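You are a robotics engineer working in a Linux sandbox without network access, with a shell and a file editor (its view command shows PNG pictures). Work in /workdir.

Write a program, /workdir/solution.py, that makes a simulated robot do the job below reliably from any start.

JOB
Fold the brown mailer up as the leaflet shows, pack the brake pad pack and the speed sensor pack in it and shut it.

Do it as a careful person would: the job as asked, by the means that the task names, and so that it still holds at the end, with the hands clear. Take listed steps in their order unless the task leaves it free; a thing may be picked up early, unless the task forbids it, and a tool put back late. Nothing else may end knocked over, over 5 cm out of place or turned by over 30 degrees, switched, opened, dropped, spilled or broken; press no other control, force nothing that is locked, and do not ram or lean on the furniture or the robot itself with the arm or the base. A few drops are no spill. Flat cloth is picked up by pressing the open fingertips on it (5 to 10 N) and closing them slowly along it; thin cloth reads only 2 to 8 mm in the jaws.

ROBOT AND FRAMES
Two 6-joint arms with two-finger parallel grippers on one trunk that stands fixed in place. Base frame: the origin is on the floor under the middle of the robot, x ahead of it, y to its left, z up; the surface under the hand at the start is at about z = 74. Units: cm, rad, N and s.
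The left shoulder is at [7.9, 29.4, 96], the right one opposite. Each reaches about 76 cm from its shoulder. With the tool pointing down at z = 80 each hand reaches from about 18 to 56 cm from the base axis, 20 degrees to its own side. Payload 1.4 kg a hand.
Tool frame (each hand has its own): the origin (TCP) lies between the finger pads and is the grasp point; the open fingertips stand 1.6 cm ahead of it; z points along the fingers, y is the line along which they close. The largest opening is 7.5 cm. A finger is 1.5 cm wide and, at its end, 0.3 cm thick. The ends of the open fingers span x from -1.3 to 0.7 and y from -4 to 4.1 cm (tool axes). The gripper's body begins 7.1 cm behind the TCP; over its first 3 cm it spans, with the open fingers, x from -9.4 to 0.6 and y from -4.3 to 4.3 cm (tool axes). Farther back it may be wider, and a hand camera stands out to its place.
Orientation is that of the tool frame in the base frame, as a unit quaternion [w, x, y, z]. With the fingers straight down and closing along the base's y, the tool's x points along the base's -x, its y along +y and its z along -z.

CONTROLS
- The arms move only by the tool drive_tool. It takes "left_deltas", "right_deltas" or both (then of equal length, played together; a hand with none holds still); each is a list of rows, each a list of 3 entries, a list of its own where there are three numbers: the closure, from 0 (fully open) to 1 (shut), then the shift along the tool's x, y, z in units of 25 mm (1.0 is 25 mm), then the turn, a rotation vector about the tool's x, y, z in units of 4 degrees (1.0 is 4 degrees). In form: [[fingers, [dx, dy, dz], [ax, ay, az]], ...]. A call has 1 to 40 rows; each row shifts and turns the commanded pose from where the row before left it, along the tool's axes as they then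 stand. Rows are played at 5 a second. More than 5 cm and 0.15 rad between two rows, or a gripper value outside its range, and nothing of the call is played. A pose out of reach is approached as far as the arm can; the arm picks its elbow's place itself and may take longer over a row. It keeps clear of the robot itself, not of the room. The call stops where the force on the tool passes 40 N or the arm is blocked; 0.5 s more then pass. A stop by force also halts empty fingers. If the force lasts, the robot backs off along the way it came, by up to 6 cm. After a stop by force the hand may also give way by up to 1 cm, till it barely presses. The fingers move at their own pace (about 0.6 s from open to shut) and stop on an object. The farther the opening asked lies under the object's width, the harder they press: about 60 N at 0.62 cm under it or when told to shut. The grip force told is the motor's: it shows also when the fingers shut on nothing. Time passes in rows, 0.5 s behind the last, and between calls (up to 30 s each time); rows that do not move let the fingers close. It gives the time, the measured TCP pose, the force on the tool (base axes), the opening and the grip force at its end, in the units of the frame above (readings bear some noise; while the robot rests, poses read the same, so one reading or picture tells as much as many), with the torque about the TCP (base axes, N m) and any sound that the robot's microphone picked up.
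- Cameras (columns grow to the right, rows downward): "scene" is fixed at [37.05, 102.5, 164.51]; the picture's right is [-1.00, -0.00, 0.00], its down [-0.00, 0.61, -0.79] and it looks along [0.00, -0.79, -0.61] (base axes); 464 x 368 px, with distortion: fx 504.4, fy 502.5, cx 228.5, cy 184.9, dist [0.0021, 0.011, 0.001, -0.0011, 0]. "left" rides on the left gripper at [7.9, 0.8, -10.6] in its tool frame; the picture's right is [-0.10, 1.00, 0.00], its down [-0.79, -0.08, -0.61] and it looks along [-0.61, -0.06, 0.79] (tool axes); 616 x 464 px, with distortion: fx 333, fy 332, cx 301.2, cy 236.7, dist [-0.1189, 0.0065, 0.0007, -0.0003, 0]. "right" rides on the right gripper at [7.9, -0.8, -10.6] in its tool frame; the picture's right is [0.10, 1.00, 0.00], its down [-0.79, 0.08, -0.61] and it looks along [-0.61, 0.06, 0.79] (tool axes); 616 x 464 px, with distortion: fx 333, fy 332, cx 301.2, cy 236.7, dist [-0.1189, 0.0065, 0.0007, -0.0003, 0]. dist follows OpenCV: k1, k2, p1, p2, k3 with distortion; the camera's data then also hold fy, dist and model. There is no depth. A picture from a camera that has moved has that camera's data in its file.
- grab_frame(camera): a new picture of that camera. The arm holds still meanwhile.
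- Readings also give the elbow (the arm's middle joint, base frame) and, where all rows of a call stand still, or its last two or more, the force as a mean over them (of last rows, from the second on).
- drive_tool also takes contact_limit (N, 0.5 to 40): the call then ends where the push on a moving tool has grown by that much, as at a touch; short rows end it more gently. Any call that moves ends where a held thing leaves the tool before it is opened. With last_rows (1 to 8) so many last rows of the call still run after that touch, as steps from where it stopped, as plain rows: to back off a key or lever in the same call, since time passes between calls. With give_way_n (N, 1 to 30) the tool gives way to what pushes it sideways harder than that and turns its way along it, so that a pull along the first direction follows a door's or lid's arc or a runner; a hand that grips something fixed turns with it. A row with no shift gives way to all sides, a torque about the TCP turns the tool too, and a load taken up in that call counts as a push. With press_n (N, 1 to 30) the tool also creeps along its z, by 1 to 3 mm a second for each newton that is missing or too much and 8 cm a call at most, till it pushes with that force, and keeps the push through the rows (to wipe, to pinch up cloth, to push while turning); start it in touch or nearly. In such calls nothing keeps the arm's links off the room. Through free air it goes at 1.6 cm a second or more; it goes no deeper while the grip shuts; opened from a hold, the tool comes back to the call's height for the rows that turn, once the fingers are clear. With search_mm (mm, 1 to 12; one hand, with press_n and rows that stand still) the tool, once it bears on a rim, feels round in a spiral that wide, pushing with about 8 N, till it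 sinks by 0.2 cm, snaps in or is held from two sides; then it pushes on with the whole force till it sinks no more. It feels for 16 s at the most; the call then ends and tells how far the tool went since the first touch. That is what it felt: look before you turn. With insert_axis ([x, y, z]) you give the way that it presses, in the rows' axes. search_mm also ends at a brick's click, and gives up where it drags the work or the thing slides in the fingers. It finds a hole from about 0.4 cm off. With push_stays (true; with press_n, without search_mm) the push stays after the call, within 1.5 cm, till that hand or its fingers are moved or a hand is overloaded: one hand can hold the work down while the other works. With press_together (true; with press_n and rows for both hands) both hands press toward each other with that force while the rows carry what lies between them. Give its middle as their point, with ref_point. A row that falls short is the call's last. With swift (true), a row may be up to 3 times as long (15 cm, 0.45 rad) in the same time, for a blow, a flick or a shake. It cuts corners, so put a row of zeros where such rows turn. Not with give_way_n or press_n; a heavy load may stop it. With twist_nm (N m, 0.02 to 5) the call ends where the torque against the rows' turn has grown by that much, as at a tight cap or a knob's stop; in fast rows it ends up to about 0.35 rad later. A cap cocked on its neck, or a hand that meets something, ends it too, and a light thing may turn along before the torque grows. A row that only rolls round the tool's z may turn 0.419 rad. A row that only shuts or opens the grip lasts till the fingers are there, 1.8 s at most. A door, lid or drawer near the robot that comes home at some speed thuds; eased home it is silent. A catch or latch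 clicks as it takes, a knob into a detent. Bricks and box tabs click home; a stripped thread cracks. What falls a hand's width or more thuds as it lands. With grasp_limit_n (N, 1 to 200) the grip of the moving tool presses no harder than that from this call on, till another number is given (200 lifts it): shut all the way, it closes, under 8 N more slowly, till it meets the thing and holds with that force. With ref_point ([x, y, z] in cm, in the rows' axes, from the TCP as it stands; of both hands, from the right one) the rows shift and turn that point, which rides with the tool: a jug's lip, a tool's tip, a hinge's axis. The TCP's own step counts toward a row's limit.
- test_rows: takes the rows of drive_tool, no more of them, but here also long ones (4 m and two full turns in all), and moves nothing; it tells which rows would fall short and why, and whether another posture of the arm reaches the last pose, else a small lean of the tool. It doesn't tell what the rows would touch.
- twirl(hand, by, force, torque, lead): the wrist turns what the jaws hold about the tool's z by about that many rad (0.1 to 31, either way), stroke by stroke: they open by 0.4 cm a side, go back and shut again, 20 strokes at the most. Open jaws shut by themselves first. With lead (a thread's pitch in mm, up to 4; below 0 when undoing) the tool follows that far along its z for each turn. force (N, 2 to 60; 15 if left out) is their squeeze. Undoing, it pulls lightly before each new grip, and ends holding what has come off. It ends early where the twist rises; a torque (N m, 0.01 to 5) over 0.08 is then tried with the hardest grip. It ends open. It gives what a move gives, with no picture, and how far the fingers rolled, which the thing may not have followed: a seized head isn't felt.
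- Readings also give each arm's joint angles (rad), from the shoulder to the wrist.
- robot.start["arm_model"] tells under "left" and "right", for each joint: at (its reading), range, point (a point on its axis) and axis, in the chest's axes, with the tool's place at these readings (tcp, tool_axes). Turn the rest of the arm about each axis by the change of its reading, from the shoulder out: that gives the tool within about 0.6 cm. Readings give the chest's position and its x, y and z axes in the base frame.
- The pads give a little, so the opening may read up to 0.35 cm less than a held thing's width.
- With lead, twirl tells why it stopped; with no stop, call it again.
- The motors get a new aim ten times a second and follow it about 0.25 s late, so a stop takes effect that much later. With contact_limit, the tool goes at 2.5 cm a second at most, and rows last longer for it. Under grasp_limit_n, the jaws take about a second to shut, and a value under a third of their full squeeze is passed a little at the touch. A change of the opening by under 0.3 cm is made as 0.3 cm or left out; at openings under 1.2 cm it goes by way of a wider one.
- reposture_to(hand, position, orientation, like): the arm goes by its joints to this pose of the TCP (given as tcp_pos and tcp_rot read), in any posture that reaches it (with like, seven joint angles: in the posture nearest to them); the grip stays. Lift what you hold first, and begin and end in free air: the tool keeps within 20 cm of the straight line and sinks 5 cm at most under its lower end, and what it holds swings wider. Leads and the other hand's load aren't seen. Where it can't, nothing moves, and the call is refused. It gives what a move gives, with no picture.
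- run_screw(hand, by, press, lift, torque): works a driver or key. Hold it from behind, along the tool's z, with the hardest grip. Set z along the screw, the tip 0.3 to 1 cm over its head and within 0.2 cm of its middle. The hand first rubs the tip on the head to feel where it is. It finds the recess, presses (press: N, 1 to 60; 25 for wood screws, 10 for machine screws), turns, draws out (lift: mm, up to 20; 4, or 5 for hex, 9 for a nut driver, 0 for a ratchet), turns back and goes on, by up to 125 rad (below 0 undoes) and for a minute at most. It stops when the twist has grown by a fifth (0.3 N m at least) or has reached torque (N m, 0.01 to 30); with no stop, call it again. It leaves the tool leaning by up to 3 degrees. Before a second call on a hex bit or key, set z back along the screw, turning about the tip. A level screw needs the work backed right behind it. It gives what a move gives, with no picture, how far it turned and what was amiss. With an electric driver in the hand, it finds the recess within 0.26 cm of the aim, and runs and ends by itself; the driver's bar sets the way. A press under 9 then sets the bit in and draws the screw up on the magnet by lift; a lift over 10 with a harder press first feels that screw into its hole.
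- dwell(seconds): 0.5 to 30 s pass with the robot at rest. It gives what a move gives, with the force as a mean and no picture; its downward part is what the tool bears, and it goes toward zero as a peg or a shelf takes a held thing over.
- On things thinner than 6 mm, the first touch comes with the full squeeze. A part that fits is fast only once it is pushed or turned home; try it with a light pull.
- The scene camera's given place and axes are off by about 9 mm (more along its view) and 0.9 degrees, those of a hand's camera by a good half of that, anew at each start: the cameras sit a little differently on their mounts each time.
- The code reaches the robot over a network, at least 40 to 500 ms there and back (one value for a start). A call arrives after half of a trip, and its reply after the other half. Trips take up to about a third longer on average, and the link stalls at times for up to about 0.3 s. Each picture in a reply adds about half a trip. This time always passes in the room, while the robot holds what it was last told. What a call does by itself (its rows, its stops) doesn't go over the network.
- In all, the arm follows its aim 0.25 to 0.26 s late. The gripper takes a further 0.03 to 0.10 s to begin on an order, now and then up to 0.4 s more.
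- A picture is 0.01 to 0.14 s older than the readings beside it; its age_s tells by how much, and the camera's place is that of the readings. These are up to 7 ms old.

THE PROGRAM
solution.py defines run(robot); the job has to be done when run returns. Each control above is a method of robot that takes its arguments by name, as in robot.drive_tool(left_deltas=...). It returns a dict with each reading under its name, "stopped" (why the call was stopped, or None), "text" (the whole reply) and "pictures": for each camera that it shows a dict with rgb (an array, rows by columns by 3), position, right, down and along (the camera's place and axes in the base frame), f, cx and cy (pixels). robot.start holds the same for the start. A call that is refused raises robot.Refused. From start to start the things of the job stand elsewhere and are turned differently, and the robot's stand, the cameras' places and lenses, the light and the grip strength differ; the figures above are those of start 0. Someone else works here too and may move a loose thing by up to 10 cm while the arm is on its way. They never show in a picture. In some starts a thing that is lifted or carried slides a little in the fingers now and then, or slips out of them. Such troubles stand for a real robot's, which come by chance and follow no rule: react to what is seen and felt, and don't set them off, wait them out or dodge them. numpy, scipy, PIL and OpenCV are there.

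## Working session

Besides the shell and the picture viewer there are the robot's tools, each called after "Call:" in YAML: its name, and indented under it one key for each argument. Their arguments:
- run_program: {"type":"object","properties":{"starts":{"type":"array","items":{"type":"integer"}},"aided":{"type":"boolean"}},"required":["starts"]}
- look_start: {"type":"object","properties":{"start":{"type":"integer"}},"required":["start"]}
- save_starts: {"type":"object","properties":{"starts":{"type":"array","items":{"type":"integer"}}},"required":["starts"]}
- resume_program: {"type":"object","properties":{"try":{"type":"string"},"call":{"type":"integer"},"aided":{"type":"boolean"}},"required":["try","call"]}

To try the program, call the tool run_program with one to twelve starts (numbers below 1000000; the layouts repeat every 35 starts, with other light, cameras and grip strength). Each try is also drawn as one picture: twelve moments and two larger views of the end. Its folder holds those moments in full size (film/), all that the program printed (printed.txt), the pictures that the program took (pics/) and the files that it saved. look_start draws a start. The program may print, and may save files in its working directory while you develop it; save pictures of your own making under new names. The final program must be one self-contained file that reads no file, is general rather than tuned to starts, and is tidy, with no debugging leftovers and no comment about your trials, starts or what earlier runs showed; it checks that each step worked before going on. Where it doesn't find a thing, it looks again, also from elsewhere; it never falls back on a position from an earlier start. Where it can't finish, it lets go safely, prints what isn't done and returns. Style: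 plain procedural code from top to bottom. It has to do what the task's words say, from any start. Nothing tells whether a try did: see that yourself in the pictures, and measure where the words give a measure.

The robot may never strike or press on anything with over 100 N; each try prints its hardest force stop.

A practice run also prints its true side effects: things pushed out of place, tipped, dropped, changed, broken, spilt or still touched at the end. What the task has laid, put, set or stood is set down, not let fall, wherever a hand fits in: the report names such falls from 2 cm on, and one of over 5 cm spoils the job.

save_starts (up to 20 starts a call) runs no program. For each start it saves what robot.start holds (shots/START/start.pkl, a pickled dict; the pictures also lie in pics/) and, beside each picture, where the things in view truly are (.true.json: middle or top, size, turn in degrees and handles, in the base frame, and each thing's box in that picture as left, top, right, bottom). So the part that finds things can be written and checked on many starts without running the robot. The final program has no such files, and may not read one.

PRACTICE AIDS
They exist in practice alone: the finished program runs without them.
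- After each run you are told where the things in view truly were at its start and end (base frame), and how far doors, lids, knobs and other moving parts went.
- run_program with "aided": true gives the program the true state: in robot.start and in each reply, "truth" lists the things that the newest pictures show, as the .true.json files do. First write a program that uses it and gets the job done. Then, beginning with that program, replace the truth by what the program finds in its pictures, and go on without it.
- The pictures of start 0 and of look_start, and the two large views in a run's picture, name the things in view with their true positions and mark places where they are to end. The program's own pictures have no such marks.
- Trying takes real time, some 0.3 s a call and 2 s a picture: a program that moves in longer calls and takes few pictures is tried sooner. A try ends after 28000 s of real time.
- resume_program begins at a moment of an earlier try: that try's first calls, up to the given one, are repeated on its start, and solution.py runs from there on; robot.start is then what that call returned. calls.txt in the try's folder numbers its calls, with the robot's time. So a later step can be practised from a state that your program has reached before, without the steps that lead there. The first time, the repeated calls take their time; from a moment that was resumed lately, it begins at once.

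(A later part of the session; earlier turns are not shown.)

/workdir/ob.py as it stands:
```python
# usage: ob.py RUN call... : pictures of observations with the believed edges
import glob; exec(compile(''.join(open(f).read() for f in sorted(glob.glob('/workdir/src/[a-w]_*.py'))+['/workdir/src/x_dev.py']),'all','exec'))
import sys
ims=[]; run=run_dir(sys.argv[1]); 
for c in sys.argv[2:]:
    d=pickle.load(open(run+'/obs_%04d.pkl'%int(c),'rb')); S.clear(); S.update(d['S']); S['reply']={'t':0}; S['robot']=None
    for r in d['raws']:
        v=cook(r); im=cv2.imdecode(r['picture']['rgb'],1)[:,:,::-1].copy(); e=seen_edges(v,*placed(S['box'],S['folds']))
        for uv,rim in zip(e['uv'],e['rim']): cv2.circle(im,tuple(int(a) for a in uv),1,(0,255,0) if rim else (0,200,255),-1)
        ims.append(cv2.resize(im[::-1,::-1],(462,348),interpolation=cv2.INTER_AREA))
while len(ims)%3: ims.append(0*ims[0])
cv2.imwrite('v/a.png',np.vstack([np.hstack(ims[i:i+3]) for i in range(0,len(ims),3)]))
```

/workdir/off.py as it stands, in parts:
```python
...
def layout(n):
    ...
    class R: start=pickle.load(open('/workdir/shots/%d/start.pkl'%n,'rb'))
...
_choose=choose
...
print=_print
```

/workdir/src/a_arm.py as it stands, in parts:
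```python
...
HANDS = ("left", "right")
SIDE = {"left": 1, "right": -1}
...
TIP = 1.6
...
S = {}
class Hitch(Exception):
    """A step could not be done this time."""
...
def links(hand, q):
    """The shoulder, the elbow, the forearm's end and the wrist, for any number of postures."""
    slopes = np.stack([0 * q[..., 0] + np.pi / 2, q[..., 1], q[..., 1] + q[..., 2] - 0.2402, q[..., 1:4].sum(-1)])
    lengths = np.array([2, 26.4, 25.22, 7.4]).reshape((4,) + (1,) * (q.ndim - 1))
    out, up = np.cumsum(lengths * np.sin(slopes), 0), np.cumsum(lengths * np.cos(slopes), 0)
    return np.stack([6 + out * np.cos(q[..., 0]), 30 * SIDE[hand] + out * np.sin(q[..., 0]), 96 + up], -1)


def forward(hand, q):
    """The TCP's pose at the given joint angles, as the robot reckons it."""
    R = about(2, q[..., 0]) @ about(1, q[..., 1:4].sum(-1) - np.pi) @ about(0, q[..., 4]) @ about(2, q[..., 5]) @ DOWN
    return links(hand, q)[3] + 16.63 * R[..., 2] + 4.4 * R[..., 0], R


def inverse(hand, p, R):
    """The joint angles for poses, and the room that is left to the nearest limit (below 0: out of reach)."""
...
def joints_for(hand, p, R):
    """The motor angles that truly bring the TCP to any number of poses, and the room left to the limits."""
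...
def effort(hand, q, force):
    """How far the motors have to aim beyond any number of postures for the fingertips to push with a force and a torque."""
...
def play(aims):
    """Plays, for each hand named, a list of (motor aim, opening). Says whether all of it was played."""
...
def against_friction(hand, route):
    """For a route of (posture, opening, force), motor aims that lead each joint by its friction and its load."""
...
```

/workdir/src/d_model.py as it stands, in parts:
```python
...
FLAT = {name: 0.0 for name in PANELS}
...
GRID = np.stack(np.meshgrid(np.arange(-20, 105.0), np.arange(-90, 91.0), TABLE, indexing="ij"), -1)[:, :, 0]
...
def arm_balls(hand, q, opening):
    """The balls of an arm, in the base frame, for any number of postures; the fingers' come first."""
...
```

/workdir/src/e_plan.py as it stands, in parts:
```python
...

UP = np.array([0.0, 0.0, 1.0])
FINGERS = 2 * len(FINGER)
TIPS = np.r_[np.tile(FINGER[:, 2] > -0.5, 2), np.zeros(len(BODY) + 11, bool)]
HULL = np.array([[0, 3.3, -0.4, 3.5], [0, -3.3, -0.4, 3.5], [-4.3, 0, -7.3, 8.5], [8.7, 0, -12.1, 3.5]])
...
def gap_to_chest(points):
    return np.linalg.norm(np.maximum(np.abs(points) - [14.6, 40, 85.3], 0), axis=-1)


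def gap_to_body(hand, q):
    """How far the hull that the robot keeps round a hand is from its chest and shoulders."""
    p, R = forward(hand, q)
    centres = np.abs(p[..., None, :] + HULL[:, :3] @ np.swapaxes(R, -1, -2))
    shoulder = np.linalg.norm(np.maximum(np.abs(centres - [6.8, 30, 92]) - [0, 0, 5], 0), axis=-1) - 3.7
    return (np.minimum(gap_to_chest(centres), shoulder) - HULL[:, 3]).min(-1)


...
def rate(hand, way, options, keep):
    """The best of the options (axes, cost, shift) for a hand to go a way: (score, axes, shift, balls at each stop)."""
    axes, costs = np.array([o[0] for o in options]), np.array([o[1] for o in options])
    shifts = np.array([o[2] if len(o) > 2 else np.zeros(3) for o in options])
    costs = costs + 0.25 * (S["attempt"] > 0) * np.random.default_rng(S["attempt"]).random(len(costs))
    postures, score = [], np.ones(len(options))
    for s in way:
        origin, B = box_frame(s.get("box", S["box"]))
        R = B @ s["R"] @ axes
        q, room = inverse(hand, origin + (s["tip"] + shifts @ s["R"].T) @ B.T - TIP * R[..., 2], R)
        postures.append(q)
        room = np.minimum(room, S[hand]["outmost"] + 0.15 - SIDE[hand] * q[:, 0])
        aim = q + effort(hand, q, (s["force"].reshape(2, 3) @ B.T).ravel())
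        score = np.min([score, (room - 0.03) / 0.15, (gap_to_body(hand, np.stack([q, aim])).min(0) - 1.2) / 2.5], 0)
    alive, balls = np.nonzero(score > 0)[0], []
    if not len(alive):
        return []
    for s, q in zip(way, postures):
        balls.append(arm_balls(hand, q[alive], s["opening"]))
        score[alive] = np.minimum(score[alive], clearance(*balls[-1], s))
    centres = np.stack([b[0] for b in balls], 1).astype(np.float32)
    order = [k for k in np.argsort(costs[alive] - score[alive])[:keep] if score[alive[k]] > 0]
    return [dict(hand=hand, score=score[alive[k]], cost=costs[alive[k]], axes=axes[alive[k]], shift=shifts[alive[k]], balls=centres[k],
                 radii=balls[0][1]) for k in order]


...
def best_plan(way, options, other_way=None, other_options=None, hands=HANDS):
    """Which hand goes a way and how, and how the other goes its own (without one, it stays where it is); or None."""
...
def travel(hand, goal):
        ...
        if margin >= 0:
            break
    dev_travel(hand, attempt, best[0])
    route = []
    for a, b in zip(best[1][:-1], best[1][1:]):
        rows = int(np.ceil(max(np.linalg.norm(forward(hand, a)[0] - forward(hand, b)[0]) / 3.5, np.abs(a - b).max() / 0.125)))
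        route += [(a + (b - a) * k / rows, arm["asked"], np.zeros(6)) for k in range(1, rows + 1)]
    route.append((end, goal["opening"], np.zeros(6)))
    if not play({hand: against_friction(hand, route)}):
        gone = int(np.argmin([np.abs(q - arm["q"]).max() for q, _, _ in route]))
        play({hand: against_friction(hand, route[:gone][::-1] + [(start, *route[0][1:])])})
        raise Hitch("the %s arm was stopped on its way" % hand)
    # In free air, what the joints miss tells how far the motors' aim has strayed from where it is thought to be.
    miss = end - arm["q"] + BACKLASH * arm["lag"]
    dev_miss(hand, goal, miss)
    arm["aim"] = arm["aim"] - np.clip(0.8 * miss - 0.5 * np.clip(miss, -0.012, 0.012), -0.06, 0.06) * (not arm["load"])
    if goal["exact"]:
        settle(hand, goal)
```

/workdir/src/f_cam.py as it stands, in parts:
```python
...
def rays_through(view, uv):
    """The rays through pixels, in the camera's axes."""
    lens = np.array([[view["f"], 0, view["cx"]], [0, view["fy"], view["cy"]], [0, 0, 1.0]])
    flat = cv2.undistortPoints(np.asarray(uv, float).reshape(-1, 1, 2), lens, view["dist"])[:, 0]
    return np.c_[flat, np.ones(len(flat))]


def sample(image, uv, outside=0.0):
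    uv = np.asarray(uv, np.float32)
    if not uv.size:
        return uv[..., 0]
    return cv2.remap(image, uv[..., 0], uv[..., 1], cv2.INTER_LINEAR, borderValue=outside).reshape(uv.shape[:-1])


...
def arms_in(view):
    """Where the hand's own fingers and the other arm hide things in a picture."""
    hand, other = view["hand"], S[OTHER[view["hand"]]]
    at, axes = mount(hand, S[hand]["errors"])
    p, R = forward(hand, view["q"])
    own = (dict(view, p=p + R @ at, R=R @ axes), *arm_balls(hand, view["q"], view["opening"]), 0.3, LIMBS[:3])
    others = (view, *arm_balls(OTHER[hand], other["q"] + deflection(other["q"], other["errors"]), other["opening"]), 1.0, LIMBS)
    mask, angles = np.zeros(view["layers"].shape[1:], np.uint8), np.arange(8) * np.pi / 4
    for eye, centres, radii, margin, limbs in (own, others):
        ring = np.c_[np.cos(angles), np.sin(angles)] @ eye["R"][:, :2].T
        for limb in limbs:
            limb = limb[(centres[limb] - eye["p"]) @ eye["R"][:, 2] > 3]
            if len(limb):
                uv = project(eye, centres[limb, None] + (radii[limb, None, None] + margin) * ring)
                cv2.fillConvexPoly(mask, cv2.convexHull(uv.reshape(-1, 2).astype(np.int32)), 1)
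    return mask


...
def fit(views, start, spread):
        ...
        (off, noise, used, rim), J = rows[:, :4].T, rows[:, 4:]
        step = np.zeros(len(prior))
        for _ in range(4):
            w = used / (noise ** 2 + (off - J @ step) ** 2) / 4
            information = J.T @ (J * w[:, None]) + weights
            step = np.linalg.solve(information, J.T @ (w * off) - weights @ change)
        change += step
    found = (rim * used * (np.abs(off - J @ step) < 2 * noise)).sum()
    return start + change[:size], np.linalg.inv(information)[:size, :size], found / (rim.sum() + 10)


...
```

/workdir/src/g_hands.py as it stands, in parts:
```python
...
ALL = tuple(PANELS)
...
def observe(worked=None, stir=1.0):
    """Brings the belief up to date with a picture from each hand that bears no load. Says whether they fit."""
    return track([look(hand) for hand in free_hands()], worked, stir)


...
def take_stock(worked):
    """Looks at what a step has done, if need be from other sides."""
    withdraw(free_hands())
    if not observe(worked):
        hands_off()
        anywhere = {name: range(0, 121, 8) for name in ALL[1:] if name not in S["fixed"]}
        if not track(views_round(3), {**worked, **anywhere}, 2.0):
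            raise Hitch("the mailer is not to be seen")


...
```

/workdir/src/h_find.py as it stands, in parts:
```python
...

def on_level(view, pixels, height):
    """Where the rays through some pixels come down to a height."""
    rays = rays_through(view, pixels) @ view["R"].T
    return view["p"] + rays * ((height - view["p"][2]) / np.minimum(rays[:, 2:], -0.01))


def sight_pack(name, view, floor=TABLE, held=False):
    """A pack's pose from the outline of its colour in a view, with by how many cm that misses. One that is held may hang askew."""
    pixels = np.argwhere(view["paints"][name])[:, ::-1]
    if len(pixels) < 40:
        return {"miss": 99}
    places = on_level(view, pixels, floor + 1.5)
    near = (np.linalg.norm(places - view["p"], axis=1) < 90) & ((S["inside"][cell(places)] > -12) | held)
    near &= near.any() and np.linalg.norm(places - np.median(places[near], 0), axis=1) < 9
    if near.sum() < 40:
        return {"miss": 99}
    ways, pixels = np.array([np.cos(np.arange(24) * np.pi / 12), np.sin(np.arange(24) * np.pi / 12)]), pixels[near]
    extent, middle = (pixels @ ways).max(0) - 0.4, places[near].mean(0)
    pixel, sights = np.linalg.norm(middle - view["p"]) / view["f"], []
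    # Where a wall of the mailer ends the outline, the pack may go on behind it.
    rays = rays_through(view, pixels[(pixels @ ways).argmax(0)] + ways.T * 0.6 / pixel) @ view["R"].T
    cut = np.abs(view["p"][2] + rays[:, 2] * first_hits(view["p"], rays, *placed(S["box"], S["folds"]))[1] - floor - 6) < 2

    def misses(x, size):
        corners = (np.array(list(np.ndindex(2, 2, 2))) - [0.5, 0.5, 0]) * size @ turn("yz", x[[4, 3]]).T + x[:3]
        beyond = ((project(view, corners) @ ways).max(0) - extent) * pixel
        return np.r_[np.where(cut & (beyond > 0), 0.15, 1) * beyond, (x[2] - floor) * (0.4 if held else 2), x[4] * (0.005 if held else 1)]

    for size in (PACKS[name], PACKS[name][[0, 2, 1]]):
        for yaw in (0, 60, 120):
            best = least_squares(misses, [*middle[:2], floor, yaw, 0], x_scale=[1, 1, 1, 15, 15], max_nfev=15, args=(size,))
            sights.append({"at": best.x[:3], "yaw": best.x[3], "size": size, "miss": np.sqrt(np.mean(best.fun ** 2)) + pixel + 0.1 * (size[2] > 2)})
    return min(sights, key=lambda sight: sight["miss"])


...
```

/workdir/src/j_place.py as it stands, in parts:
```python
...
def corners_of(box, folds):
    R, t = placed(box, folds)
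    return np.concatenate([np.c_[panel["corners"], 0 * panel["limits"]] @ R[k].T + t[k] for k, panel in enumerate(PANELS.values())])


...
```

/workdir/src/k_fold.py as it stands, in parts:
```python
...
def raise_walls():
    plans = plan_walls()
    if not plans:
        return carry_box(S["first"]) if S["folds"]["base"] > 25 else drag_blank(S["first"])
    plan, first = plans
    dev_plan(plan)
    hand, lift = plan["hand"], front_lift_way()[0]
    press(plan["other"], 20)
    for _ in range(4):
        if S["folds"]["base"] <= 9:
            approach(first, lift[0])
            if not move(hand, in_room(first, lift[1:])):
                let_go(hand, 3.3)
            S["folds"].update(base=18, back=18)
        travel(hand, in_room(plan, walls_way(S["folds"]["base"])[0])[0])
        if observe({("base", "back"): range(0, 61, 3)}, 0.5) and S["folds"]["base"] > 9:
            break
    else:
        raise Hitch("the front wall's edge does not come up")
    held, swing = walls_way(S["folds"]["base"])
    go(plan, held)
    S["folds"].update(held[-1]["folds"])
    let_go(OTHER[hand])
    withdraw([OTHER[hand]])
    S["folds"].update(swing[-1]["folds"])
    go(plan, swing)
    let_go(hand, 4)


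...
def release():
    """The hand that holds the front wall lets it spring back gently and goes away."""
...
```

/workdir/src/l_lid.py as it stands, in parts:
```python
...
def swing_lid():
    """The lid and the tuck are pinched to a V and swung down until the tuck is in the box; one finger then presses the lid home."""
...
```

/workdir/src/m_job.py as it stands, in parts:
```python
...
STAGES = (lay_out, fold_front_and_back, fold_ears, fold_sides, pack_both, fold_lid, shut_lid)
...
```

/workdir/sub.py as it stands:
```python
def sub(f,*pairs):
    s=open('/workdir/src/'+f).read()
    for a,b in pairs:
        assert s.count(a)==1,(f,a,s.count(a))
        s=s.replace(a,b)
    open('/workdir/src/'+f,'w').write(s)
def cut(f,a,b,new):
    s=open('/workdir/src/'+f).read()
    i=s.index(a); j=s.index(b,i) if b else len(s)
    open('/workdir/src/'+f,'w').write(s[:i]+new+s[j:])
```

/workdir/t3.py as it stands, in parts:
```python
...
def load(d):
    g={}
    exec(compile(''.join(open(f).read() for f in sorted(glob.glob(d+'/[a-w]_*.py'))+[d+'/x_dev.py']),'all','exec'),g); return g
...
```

View /workdir/v/a.png

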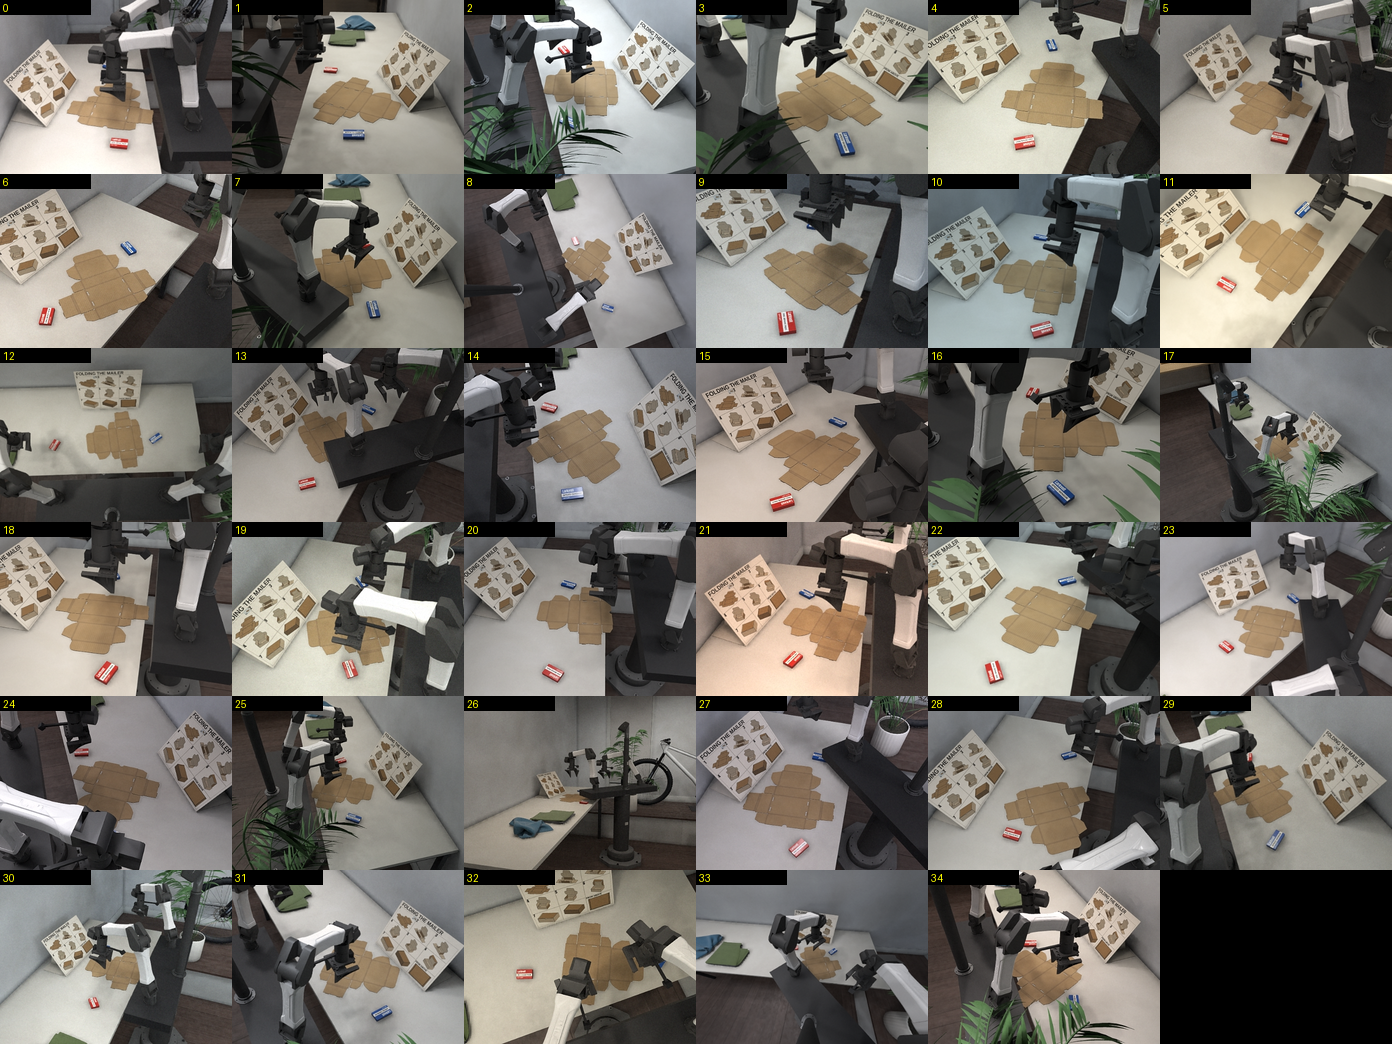

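```bash
cd /workdir; cat > t.py <<'EOF'
exec(open('/workdir/off.py').read())
np.set_printoptions(precision=2,suppress=True,linewidth=200)
K=2.6; ims=[]
def px(p): return (int((85-p[1])*K),int((100-p[0])*K))
for n in (13,26,33):
    layout(n); im=np.full((int(135*K),int(170*K),3),255,np.uint8)
    for g in range(-80,101,20): cv2.line(im,px((g,85)),px((g,-85)),(225,225,225)); cv2.line(im,px((100,g)),px((-35,g)),(225,225,225))
    def poly(P,c,w=1,closed=False): cv2.polylines(im,[np.array([px(p) for p in P])],closed,c,w)
    if n!=26:
        for p in GRID[np.abs(S['inside'])<1.2]: cv2.circle(im,px(p),1,(0,0,0))
        for p in GRID[np.abs(S['apart'])<.6]: cv2.circle(im,px(p),1,(200,0,200))
    poly([(-14.6,-40),(-14.6,40),(14.6,40),(14.6,-40)],(120,120,120),1,True)
    for p in corners_of(S['box'],FLAT): cv2.circle(im,px(p),1,(60,130,180))
    for p in S['packs'].values(): cv2.circle(im,px(p['at']),5,(255,0,0))
    print(n,'start q',S['right']['q']); red=[]
    for run in glob.glob('runs/1[23]*_start%d'%n):
        try: f=open(run+'/trace.pkl','rb')
        except: continue
        while True:
            try: r=pickle.load(f)
            except: break
            q=r['right']['q']; L=np.r_[links('right',q),forward('right',q)[0][None]]
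            if 'outside' in (r['stopped'] or ''): red.append(L); print(run,q,L[1:].round().tolist(),r['stopped'].split('(')[2][:12])
            elif r['stopped'] and 'force' in r['stopped'] and r['t']<300: red.append(L); print(run,q,L[1:].round().tolist(),'force')
            elif n==33 or r['t']<300: poly(L,(0,170,0))
    for L in red: poly(L,(0,0,255),1)
    ims.append(im)
cv2.imwrite('v/a.png',np.hstack(ims))
EOF
python3 t.py
```

```text
13 start q [ 0.94  0.61  1.13  1.39  0.02 -0.92]
runs/128_start13 [ 0.55 -0.06  1.6   1.29  0.21  0.1 ] [[6.0, -30.0, 122.0], [27.0, -17.0, 129.0], [29.0, -16.0, 122.0], [28.0, -13.0, 105.0]] force
runs/128_start13 [ 0.29 -0.01  1.57  1.07  1.   -0.2 ] [[8.0, -30.0, 122.0], [31.0, -23.0, 129.0], [35.0, -22.0, 122.0], [31.0, -8.0, 113.0]] force
runs/128_start13 [ 0.29 -0.02  1.58  1.06  0.97 -0.21] [[7.0, -30.0, 122.0], [31.0, -22.0, 129.0], [34.0, -21.0, 122.0], [31.0, -8.0, 113.0]] force
runs/129_start13 [ 0.94  0.39  2.27  0.18 -0.16  1.28] [[13.0, -20.0, 120.0], [23.0, -7.0, 102.0], [24.0, -5.0, 95.0], [32.0, -6.0, 79.0]] force
runs/135_start13 [ 0.84  0.86  1.23  1.04  0.   -0.01] [[21.0, -14.0, 113.0], [37.0, 4.0, 106.0], [37.0, 4.0, 99.0], [34.0, 1.0, 82.0]] upper arm on
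runs/135_start13 [ 0.92  1.35  0.46  1.23 -0.    0.  ] [[23.0, -8.0, 102.0], [38.0, 12.0, 102.0], [38.0, 13.0, 95.0], [37.0, 11.0, 78.0]] force
runs/135_start13 [ 0.81  0.81  1.06  1.25 -0.   -0.  ] [[20.0, -15.0, 114.0], [38.0, 4.0, 113.0], [38.0, 4.0, 105.0], [35.0, 1.0, 89.0]] upper arm on
runs/135_start13 [ 0.95  1.26  0.46  1.26 -0.   -0.  ] [[22.0, -8.0, 104.0], [36.0, 13.0, 106.0], [37.0, 14.0, 99.0], [36.0, 12.0, 82.0]] force
runs/135_start13 [ 0.95  1.27  0.46  1.27 -0.01 -0.  ] [[22.0, -8.0, 104.0], [36.0, 13.0, 106.0], [37.0, 14.0, 98.0], [36.0, 12.0, 81.0]] force
26 start q [ 0.88  0.51  1.29  1.33  0.02 -0.87]
runs/134_start26 [ 0.43 -0.02  1.57  1.42  0.04 -0.09] [[7.0, -29.0, 122.0], [29.0, -19.0, 129.0], [31.0, -19.0, 122.0], [29.0, -18.0, 104.0]] force
runs/134_start26 [ 0.46  0.21  1.73  1.31  0.75 -0.97] [[13.0, -27.0, 122.0], [35.0, -16.0, 119.0], [34.0, -16.0, 111.0], [25.0, -5.0, 102.0]] hand on some
runs/135_start26 [ 0.46  0.15  1.85  1.15 -0.   -0.01] [[11.0, -27.0, 122.0], [33.0, -16.0, 117.0], [33.0, -16.0, 110.0], [29.0, -18.0, 93.0]] hand on some
runs/135_start26 [ 0.46  0.15  1.85  1.15 -0.   -0.01] [[11.0, -27.0, 122.0], [33.0, -16.0, 117.0], [33.0, -16.0, 110.0], [29.0, -18.0, 93.0]] hand on some
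runs/135_start26 [ 0.43  0.77  0.83  1.48 -0.   -0.  ] [[25.0, -22.0, 115.0], [47.0, -11.0, 120.0], [47.0, -11.0, 113.0], [44.0, -13.0, 96.0]] forearm on s
runs/135_start26 [ 0.31  0.45  1.21  1.52  0.03 -0.09] [[19.0, -26.0, 120.0], [42.0, -18.0, 124.0], [42.0, -18.0, 116.0], [37.0, -19.0, 100.0]] forearm on s
runs/135_start26 [ 0.4   0.97  0.36  1.48 -0.   -0.  ] [[28.0, -21.0, 111.0], [48.0, -12.0, 123.0], [51.0, -11.0, 116.0], [52.0, -10.0, 98.0]] forearm on s
33 start q [ 0.86  0.49  1.32  1.31 -0.02 -0.86]
```

View /workdir/v/a.png

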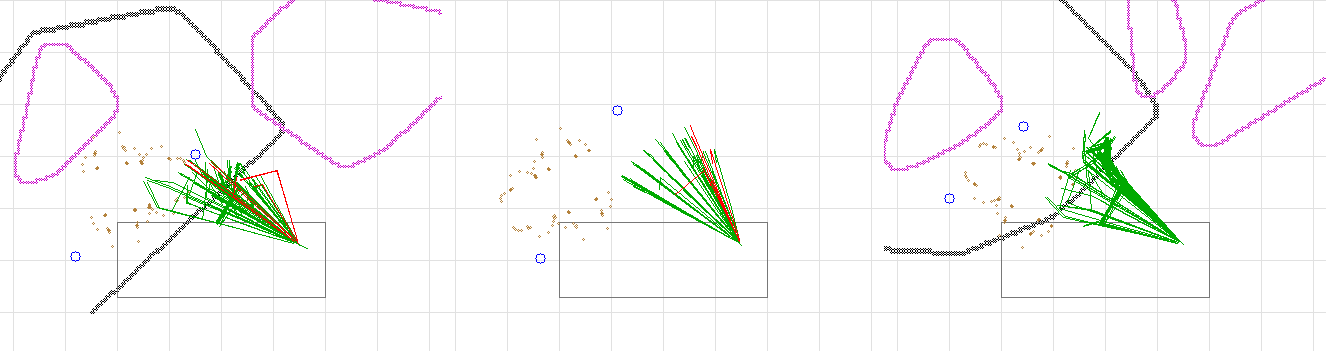

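```bash
cd /workdir; (time python3 t2.py 0 4 8 22 27 30) > /tmp/before.txt 2>&1; python3 - <<'EOF'
exec(open('/workdir/sub.py').read())
sub('e_plan.py',('''        q, room = inverse(hand, origin + (s["tip"] + shifts @ s["R"].T) @ B.T - TIP * R[..., 2], R)
        postures.append(q)
        room = np.minimum(room, S[hand]["outmost"] + 0.15 - SIDE[hand] * q[:, 0])
        aim = q + effort(hand, q, (s["force"].reshape(2, 3) @ B.T).ravel())
        score = np.min([score, (room - 0.03) / 0.15, (gap_to_body(hand, np.stack([q, aim])).min(0) - 1.2) / 2.5], 0)
''','''        p = origin + (s["tip"] + shifts @ s["R"].T) @ B.T - TIP * R[..., 2]
        poses.append((p, R))
        q, room = joints_for(hand, p, R)
        room = np.minimum(room, S[hand]["outmost"] + 0.13 - SIDE[hand] * q[:, 0])
        aim = q + effort(hand, q, (s["force"].reshape(2, 3) @ B.T).ravel())
        # An arm that stays too far behind its aim counts as blocked.
        lead = np.linalg.norm(forward(hand, aim)[0] - p, axis=1)
        score = np.min([score, (room - 0.01) / 0.15, (14 - lead) / 1.5, (gap_to_body(hand, np.stack([q, aim])).min(0) - 1) / 2.5], 0)
'''),('postures, score = [], np.ones(len(options))','poses, score = [], np.ones(len(options))'),
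('''    for s, q in zip(way, postures):
        balls.append(arm_balls(hand, q[alive], s["opening"]))''','''    for s, (p, R) in zip(way, poses):
        balls.append(arm_balls(hand, inverse(hand, p[alive], R[alive])[0], s["opening"]))'''),
('''    if not play({hand: against_friction(hand, route)}):
        gone''','''    if not play({hand: against_friction(hand, route)}) and np.abs(end - arm["q"]).max() > 0.1:
        gone'''))
sub('g_hands.py',('''for name in ALL[1:] if name not in S["fixed"]}''','''for name in ALL[1:] if S["folds"][name] > 10}'''))
sub('f_cam.py',('found / (rim.sum() + 10)','(found + 3) / (rim.sum() + 9)'),
('''    """Where the hand's own fingers and the other arm hide things in a picture."""''','''    """Where the chest, the hand's own fingers and the other arm hide things in a picture."""'''),
('''    mask, angles = np.zeros(view["layers"].shape[1:], np.uint8), np.arange(8) * np.pi / 4
''','''    (height, width), angles = view["layers"].shape[1:], np.arange(8) * np.pi / 4
    pixels = np.mgrid[2:width:4, 2:height:4].T
    chest = (gap_to_chest(on_level(view, pixels, CHEST[2])) < 1) | (gap_to_chest(on_level(view, pixels, CHEST[2] - 4)) < 1)
    mask = cv2.resize(chest.reshape(pixels.shape[:2]).astype(np.uint8), (width, height), interpolation=cv2.INTER_NEAREST)
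'''),
('''def sample(image''','''def on_level(view, pixels, height):
    """Where the rays through some pixels come down to a height; those that do not, end far off."""
    rays = rays_through(view, pixels) @ view["R"].T
    return view["p"] + rays * (max(view["p"][2] - height, 3) / np.maximum(-rays[:, 2:], 0.01))


def sample(image'''))
cut('h_find.py','def on_level','def sight_pack','')
sub('e_plan.py',('[14.6, 40, 85.3]','CHEST'),('UP = np.array([0.0, 0.0, 1.0])\n','UP = np.array([0.0, 0.0, 1.0])\nCHEST = np.array([14.6, 40, 85.3])\n'))
sub('k_fold.py',('''        if observe({("base", "back"): range(0, 61, 3)}, 0.5) and S["folds"]["base"] > 9:
            break''','''        if not observe({("base", "back"): range(0, 61, 3)}, 0.5):
            raise Hitch("the mailer is not where it was")
        if S["folds"]["base"] > 9:
            break'''))
EOF
(time python3 t2.py 0 4 8 22 27 30) > /tmp/after.txt 2>&1; cat /tmp/before.txt /tmp/after.txt; python3 ob.py 138_start33 28 36 113
```

```text
0 1.0 1.0 | 1.0 1.0 1.0 1.0 | 0.8 1.0 0.8 1.0 | 1.0 0.6 0.8 0.8 | 0.7 0.9 | 0.8 1.0 1.0 1.0 | 0.4 home [ 41.   0. -90.]
4 0.7 1.0 1.0 | 1.0 1.0 1.0 0.9 | 0.7 1.0 0.7 1.0 | 1.0 1.0 0.9 0.8 | 0.7 0.9 | 1.0 1.0 0.4 1.0 | 0.4 home [ 43.   -6.  -93.6]
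8 1.0 1.0 | 1.0 1.0 1.0 1.0 | 0.7 1.0 0.7 1.0 | 1.0 1.0 0.9 0.8 | 0.7 0.9 | 1.0 0.6 1.0 1.0 | 0.3 home [ 45.   0. -90.]
22 1.0 1.0 0.5 1.0 | 1.0 1.0 1.0 1.0 | 0.4 1.0 0.1 0.2 | 0.2 1.0 1.0 0.9 | 0.7 0.7 0.9 | 1.0 1.0 0.2 1.0 | 0.4 home [ 47.   -9.  -95.4]
27 1.0 0.8 1.0 | 1.0 1.0 1.0 1.0 | 0.7 1.0 0.7 1.0 | 1.0 1.0 0.9 0.8 | 0.7 0.2 1.0 0.9 | 1.0 1.0 0.5 0.9 | 0.4 home [ 44.   -6.  -93.6]
30 1.0 1.0 1.0 1.0 | 1.0 1.0 1.0 1.0 | 0.8 1.0 0.8 1.0 | 1.0 1.0 0.8 0.8 | 0.7 0.9 | 0.8 1.0 1.0 1.0 | 0.4 home [ 41.   0. -90.]

real	0m47.573s
user	1m29.857s
sys	0m3.622s
0 1.0 1.0 | 0.9 1.0 1.0 1.0 | 0.8 1.0 0.8 1.0 | 1.0 0.6 0.8 0.8 | 0.7 0.9 | 0.9 1.0 1.0 1.0 | 0.3 home [ 41.   0. -90.]
4 0.9 1.0 1.0 | 1.0 1.0 1.0 1.0 | 0.7 1.0 0.7 1.0 | 1.0 1.0 0.9 0.8 | 0.7 0.9 | 1.0 1.0 0.6 1.0 | 0.4 home [ 43.   -6.  -93.6]
8 1.0 1.0 | 1.0 1.0 1.0 1.0 | 0.7 1.0 0.7 1.0 | 1.0 1.0 0.9 0.8 | 0.7 0.9 | 1.0 0.6 1.0 1.0 | 0.3 home [ 45.   0. -90.]
22 1.0 1.0 0.5 1.0 | 1.0 1.0 1.0 1.0 | 0.5 1.0 0.1 0.2 | 0.2 1.0 1.0 0.9 | 0.7 0.8 0.9 | 1.0 1.0 0.1 1.0 | 0.4 home [ 47.   -9.  -95.4]
27 1.0 0.9 1.0 | 1.0 1.0 1.0 1.0 | 0.7 1.0 0.7 1.0 | 1.0 1.0 0.9 0.8 | 0.7 0.2 0.9 | 1.0 1.0 0.6 0.9 | 0.4 home [ 44.   -6.  -93.6]
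30 1.0 1.0 1.0 1.0 | 0.9 1.0 1.0 1.0 | 0.8 1.0 0.8 1.0 | 1.0 1.0 0.8 0.8 | 0.7 0.9 | 0.9 1.0 1.0 1.0 | 0.3 home [ 41.   0. -90.]

real	0m48.183s
user	1m29.948s
sys	0m3.997s
```

View /workdir/v/a.png

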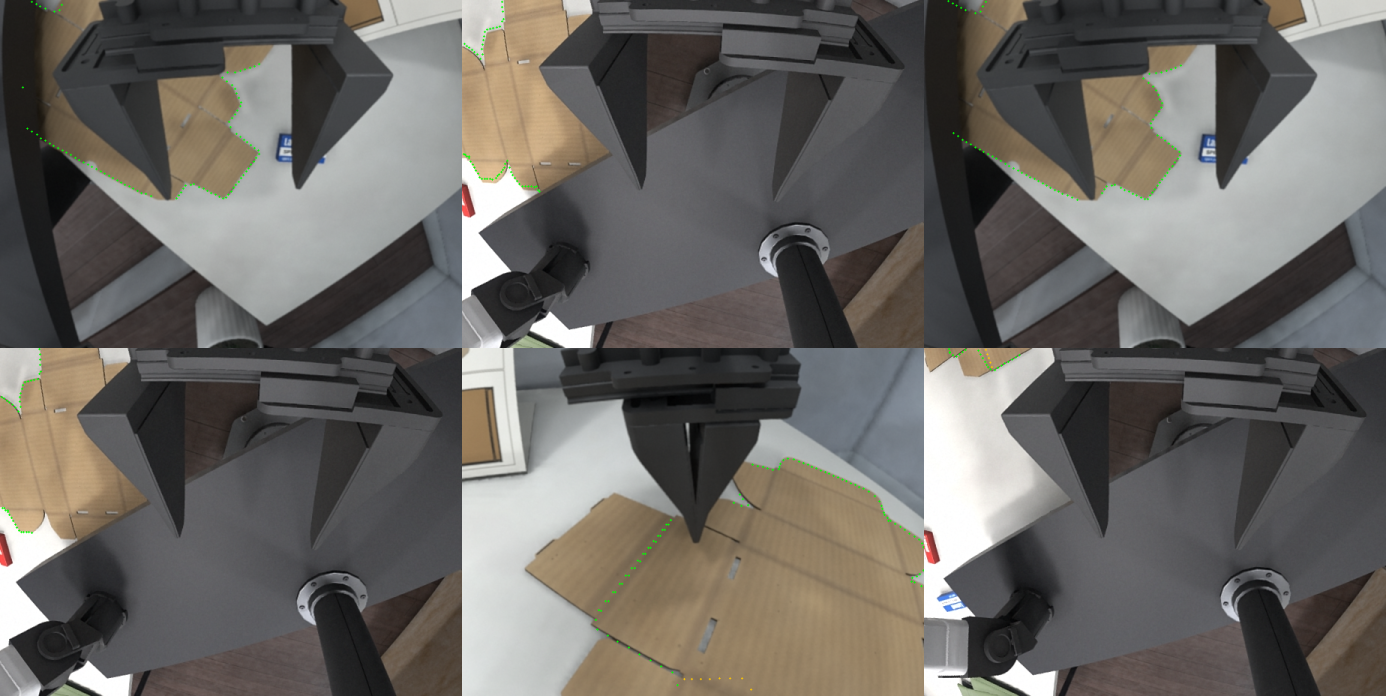

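```bash
cd /workdir; cat > hs.py <<'EOF'
exec(open('/workdir/off.py').read())
import sys,inspect,itertools
from multiprocessing import Pool
def say(*a): pass
calls=[]
def choose(way,options,other_way=None,other_options=None,hands=HANDS):
    names=[f.function for f in inspect.stack()]; name=[n for n in names if n in('overbend_front','fold_ear','raise_side','roll_side','crease_tuck','palm_tuck','fold_wing','swing_lid')]
    if name: calls.append((name[0],way,options,other_way,other_options,hands,dict(S['folds'])))
    return _choose(way,options,other_way,other_options,hands)
_bp=best_plan
def while_held(way,options,side,_w=while_held):
    release(); return _w(way,options,side)
layout(0)
for st in STAGES[:-1]: st()
swing_lid()
def at_home(a):
    home,lim=np.array(a[:3],float),a[3]
    S['box']=home; S['packs']={}; S['apart']=np.full(GRID.shape[:2],99.); S['right']['outmost']=-lim-.12; S['attempt']=0; out=[]
    withdraw_q={'left':[.45,.36,1.85,1.29,-1.03,1.1],'right':[1.0,-.3,1.5,1.3,0,0]}
    for h in HANDS: S[h]['q']=np.array(withdraw_q[h])
    for name,way,options,ow,oo,hands,folds in calls:
        S['folds']=folds; w=[st and [dict(s,box=np.r_[home,s['box'][3:]]) if 'box' in s else s for s in st] for st in (way,ow)]
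        p=best_plan(w[0],options,w[1],oo,hands); out.append(p['score'] if p else 0)
    return a,out
if __name__=='__main__':
    print([c[0] for c in calls])
    todo=list(itertools.product(*[eval(a) for a in sys.argv[1:5]]))
    with Pool(2) as p:
        for a,out in p.imap(at_home,todo): print(a,''.join('.' if s<=0 else '%d'%min(9,int(s*10)) for s in out),flush=True)
EOF
time python3 hs.py "[34,40]" "[6,14,22]" "[-85,-65,-45]" "[0.55,0.88]"
```

```text
['overbend_front', 'fold_ear', 'fold_ear', 'fold_ear', 'fold_ear', 'raise_side', 'raise_side', 'roll_side', 'roll_side', 'crease_tuck', 'palm_tuck', 'fold_wing', 'fold_wing', 'swing_lid']
(34, 6, -85, 0.55) 0.08.9...399.0
(34, 6, -85, 0.88) ...3.9....96.0
(34, 6, -65, 0.55) 3..4.....092.2
(34, 6, -65, 0.88) ...2......92.0
(34, 6, -45, 0.55) 6.........9..3
(34, 6, -45, 0.88) 3.........7..2
(34, 14, -85, 0.55) 0.19.9...799.0
(34, 14, -85, 0.88) 0..8.9....99.0
(34, 14, -65, 0.55) 3..8.....199.1
(34, 14, -65, 0.88) 2..4......96.1
(34, 14, -45, 0.55) 6.........9..3
(34, 14, -45, 0.88) 6.........9..3
(34, 22, -85, 0.55) 0.57.8...994.0
(34, 22, -85, 0.88) 0.07.8....94.0
(34, 22, -65, 0.55) 3.48......99.1
(34, 22, -65, 0.88) 2..8......98.1
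(34, 22, -45, 0.55) 8.2.......9..2
(34, 22, -45, 0.88) 8.........9..2
(40, 6, -85, 0.55) 2..789..6099.4
(40, 6, -85, 0.88) 1..006....92.4
(40, 6, -65, 0.55) 2..7......92.3
(40, 6, -65, 0.88) 2..1......9..3
(40, 6, -45, 0.55) 6..0......9..3
(40, 6, -45, 0.88) 6.........9..3
(40, 14, -85, 0.55) 9.3789..6499.4
(40, 14, -85, 0.88) 3..036..3.95.4
(40, 14, -65, 0.55) 6.08......97.4
(40, 14, -65, 0.88) 5..3......93.4
(40, 14, -45, 0.55) 9..4......9..4
(40, 14, -45, 0.88) 9..1......9..4
(40, 22, -85, 0.55) 9.8299..5293.4
(40, 22, -85, 0.88) 2..277..5.93.4
(40, 22, -65, 0.55) 9.46.9....99.4
(40, 22, -65, 0.88) 9..2.2....93.4
(40, 22, -45, 0.55) 9.0.......9..4
(40, 22, -45, 0.88) 9.........9..4
real	1m43.413s
user	3m2.978s
sys	0m7.506s
```

```bash
cd /workdir && ls && wc -l src/*.py && cat mk.sh && cat final.py && cat exp_full.py
```

```text
cal0.pkl
cal10.pkl
cal_off.py
err0.pkl
err0.py
err1.py
exp.py
exp_a.py
exp_full.py
exp_lift.py
final.py
fit0.py
hs.py
kin.py
kp.py
last.sh
lg.sh
lib0.py
maps
mk.sh
mos.py
ob.py
off.py
old
ov.py
ov2.py
pics
pr.sh
runs
shots
sm.py
solution.py
src
start0
sub.py
t.py
t2.py
t3.py
tips0.py
tips1.py
top.py
tr.py
trc.py
v
   317 src/a_arm.py
   140 src/d_model.py
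   231 src/e_plan.py
   358 src/f_cam.py
   140 src/g_hands.py
   151 src/h_find.py
   177 src/i_packs.py
   118 src/j_place.py
   304 src/k_fold.py
   123 src/l_lid.py
   116 src/m_job.py
   129 src/x_dev.py
  2304 total
cd /workdir; cat src/[a-w]_*.py src/x_dev.py ${1:-exp.py} > solution.py
import glob,re,subprocess
s=''.join(open(f).read() for f in sorted(glob.glob('/workdir/src/[a-w]_*.py')))
s=s.replace(" or S.get('verbose',0)>1","")
s=re.sub(r'(?m)^ *dev_\w+\(.*\)\n','',s)
s=re.sub(r'\n{4,}','\n\n\n',s)
assert 'dev_' not in s and 'verbose' not in s
compile(s,'solution.py','exec')
open('/workdir/solution.py','w').write(s)
open('/workdir/old/final_last.py','w').write(s)
print(len(s.split('\n')),'lines')
def run(robot):
    begin(robot); stages(0); wait(10); peek('end',('left','right'))
```

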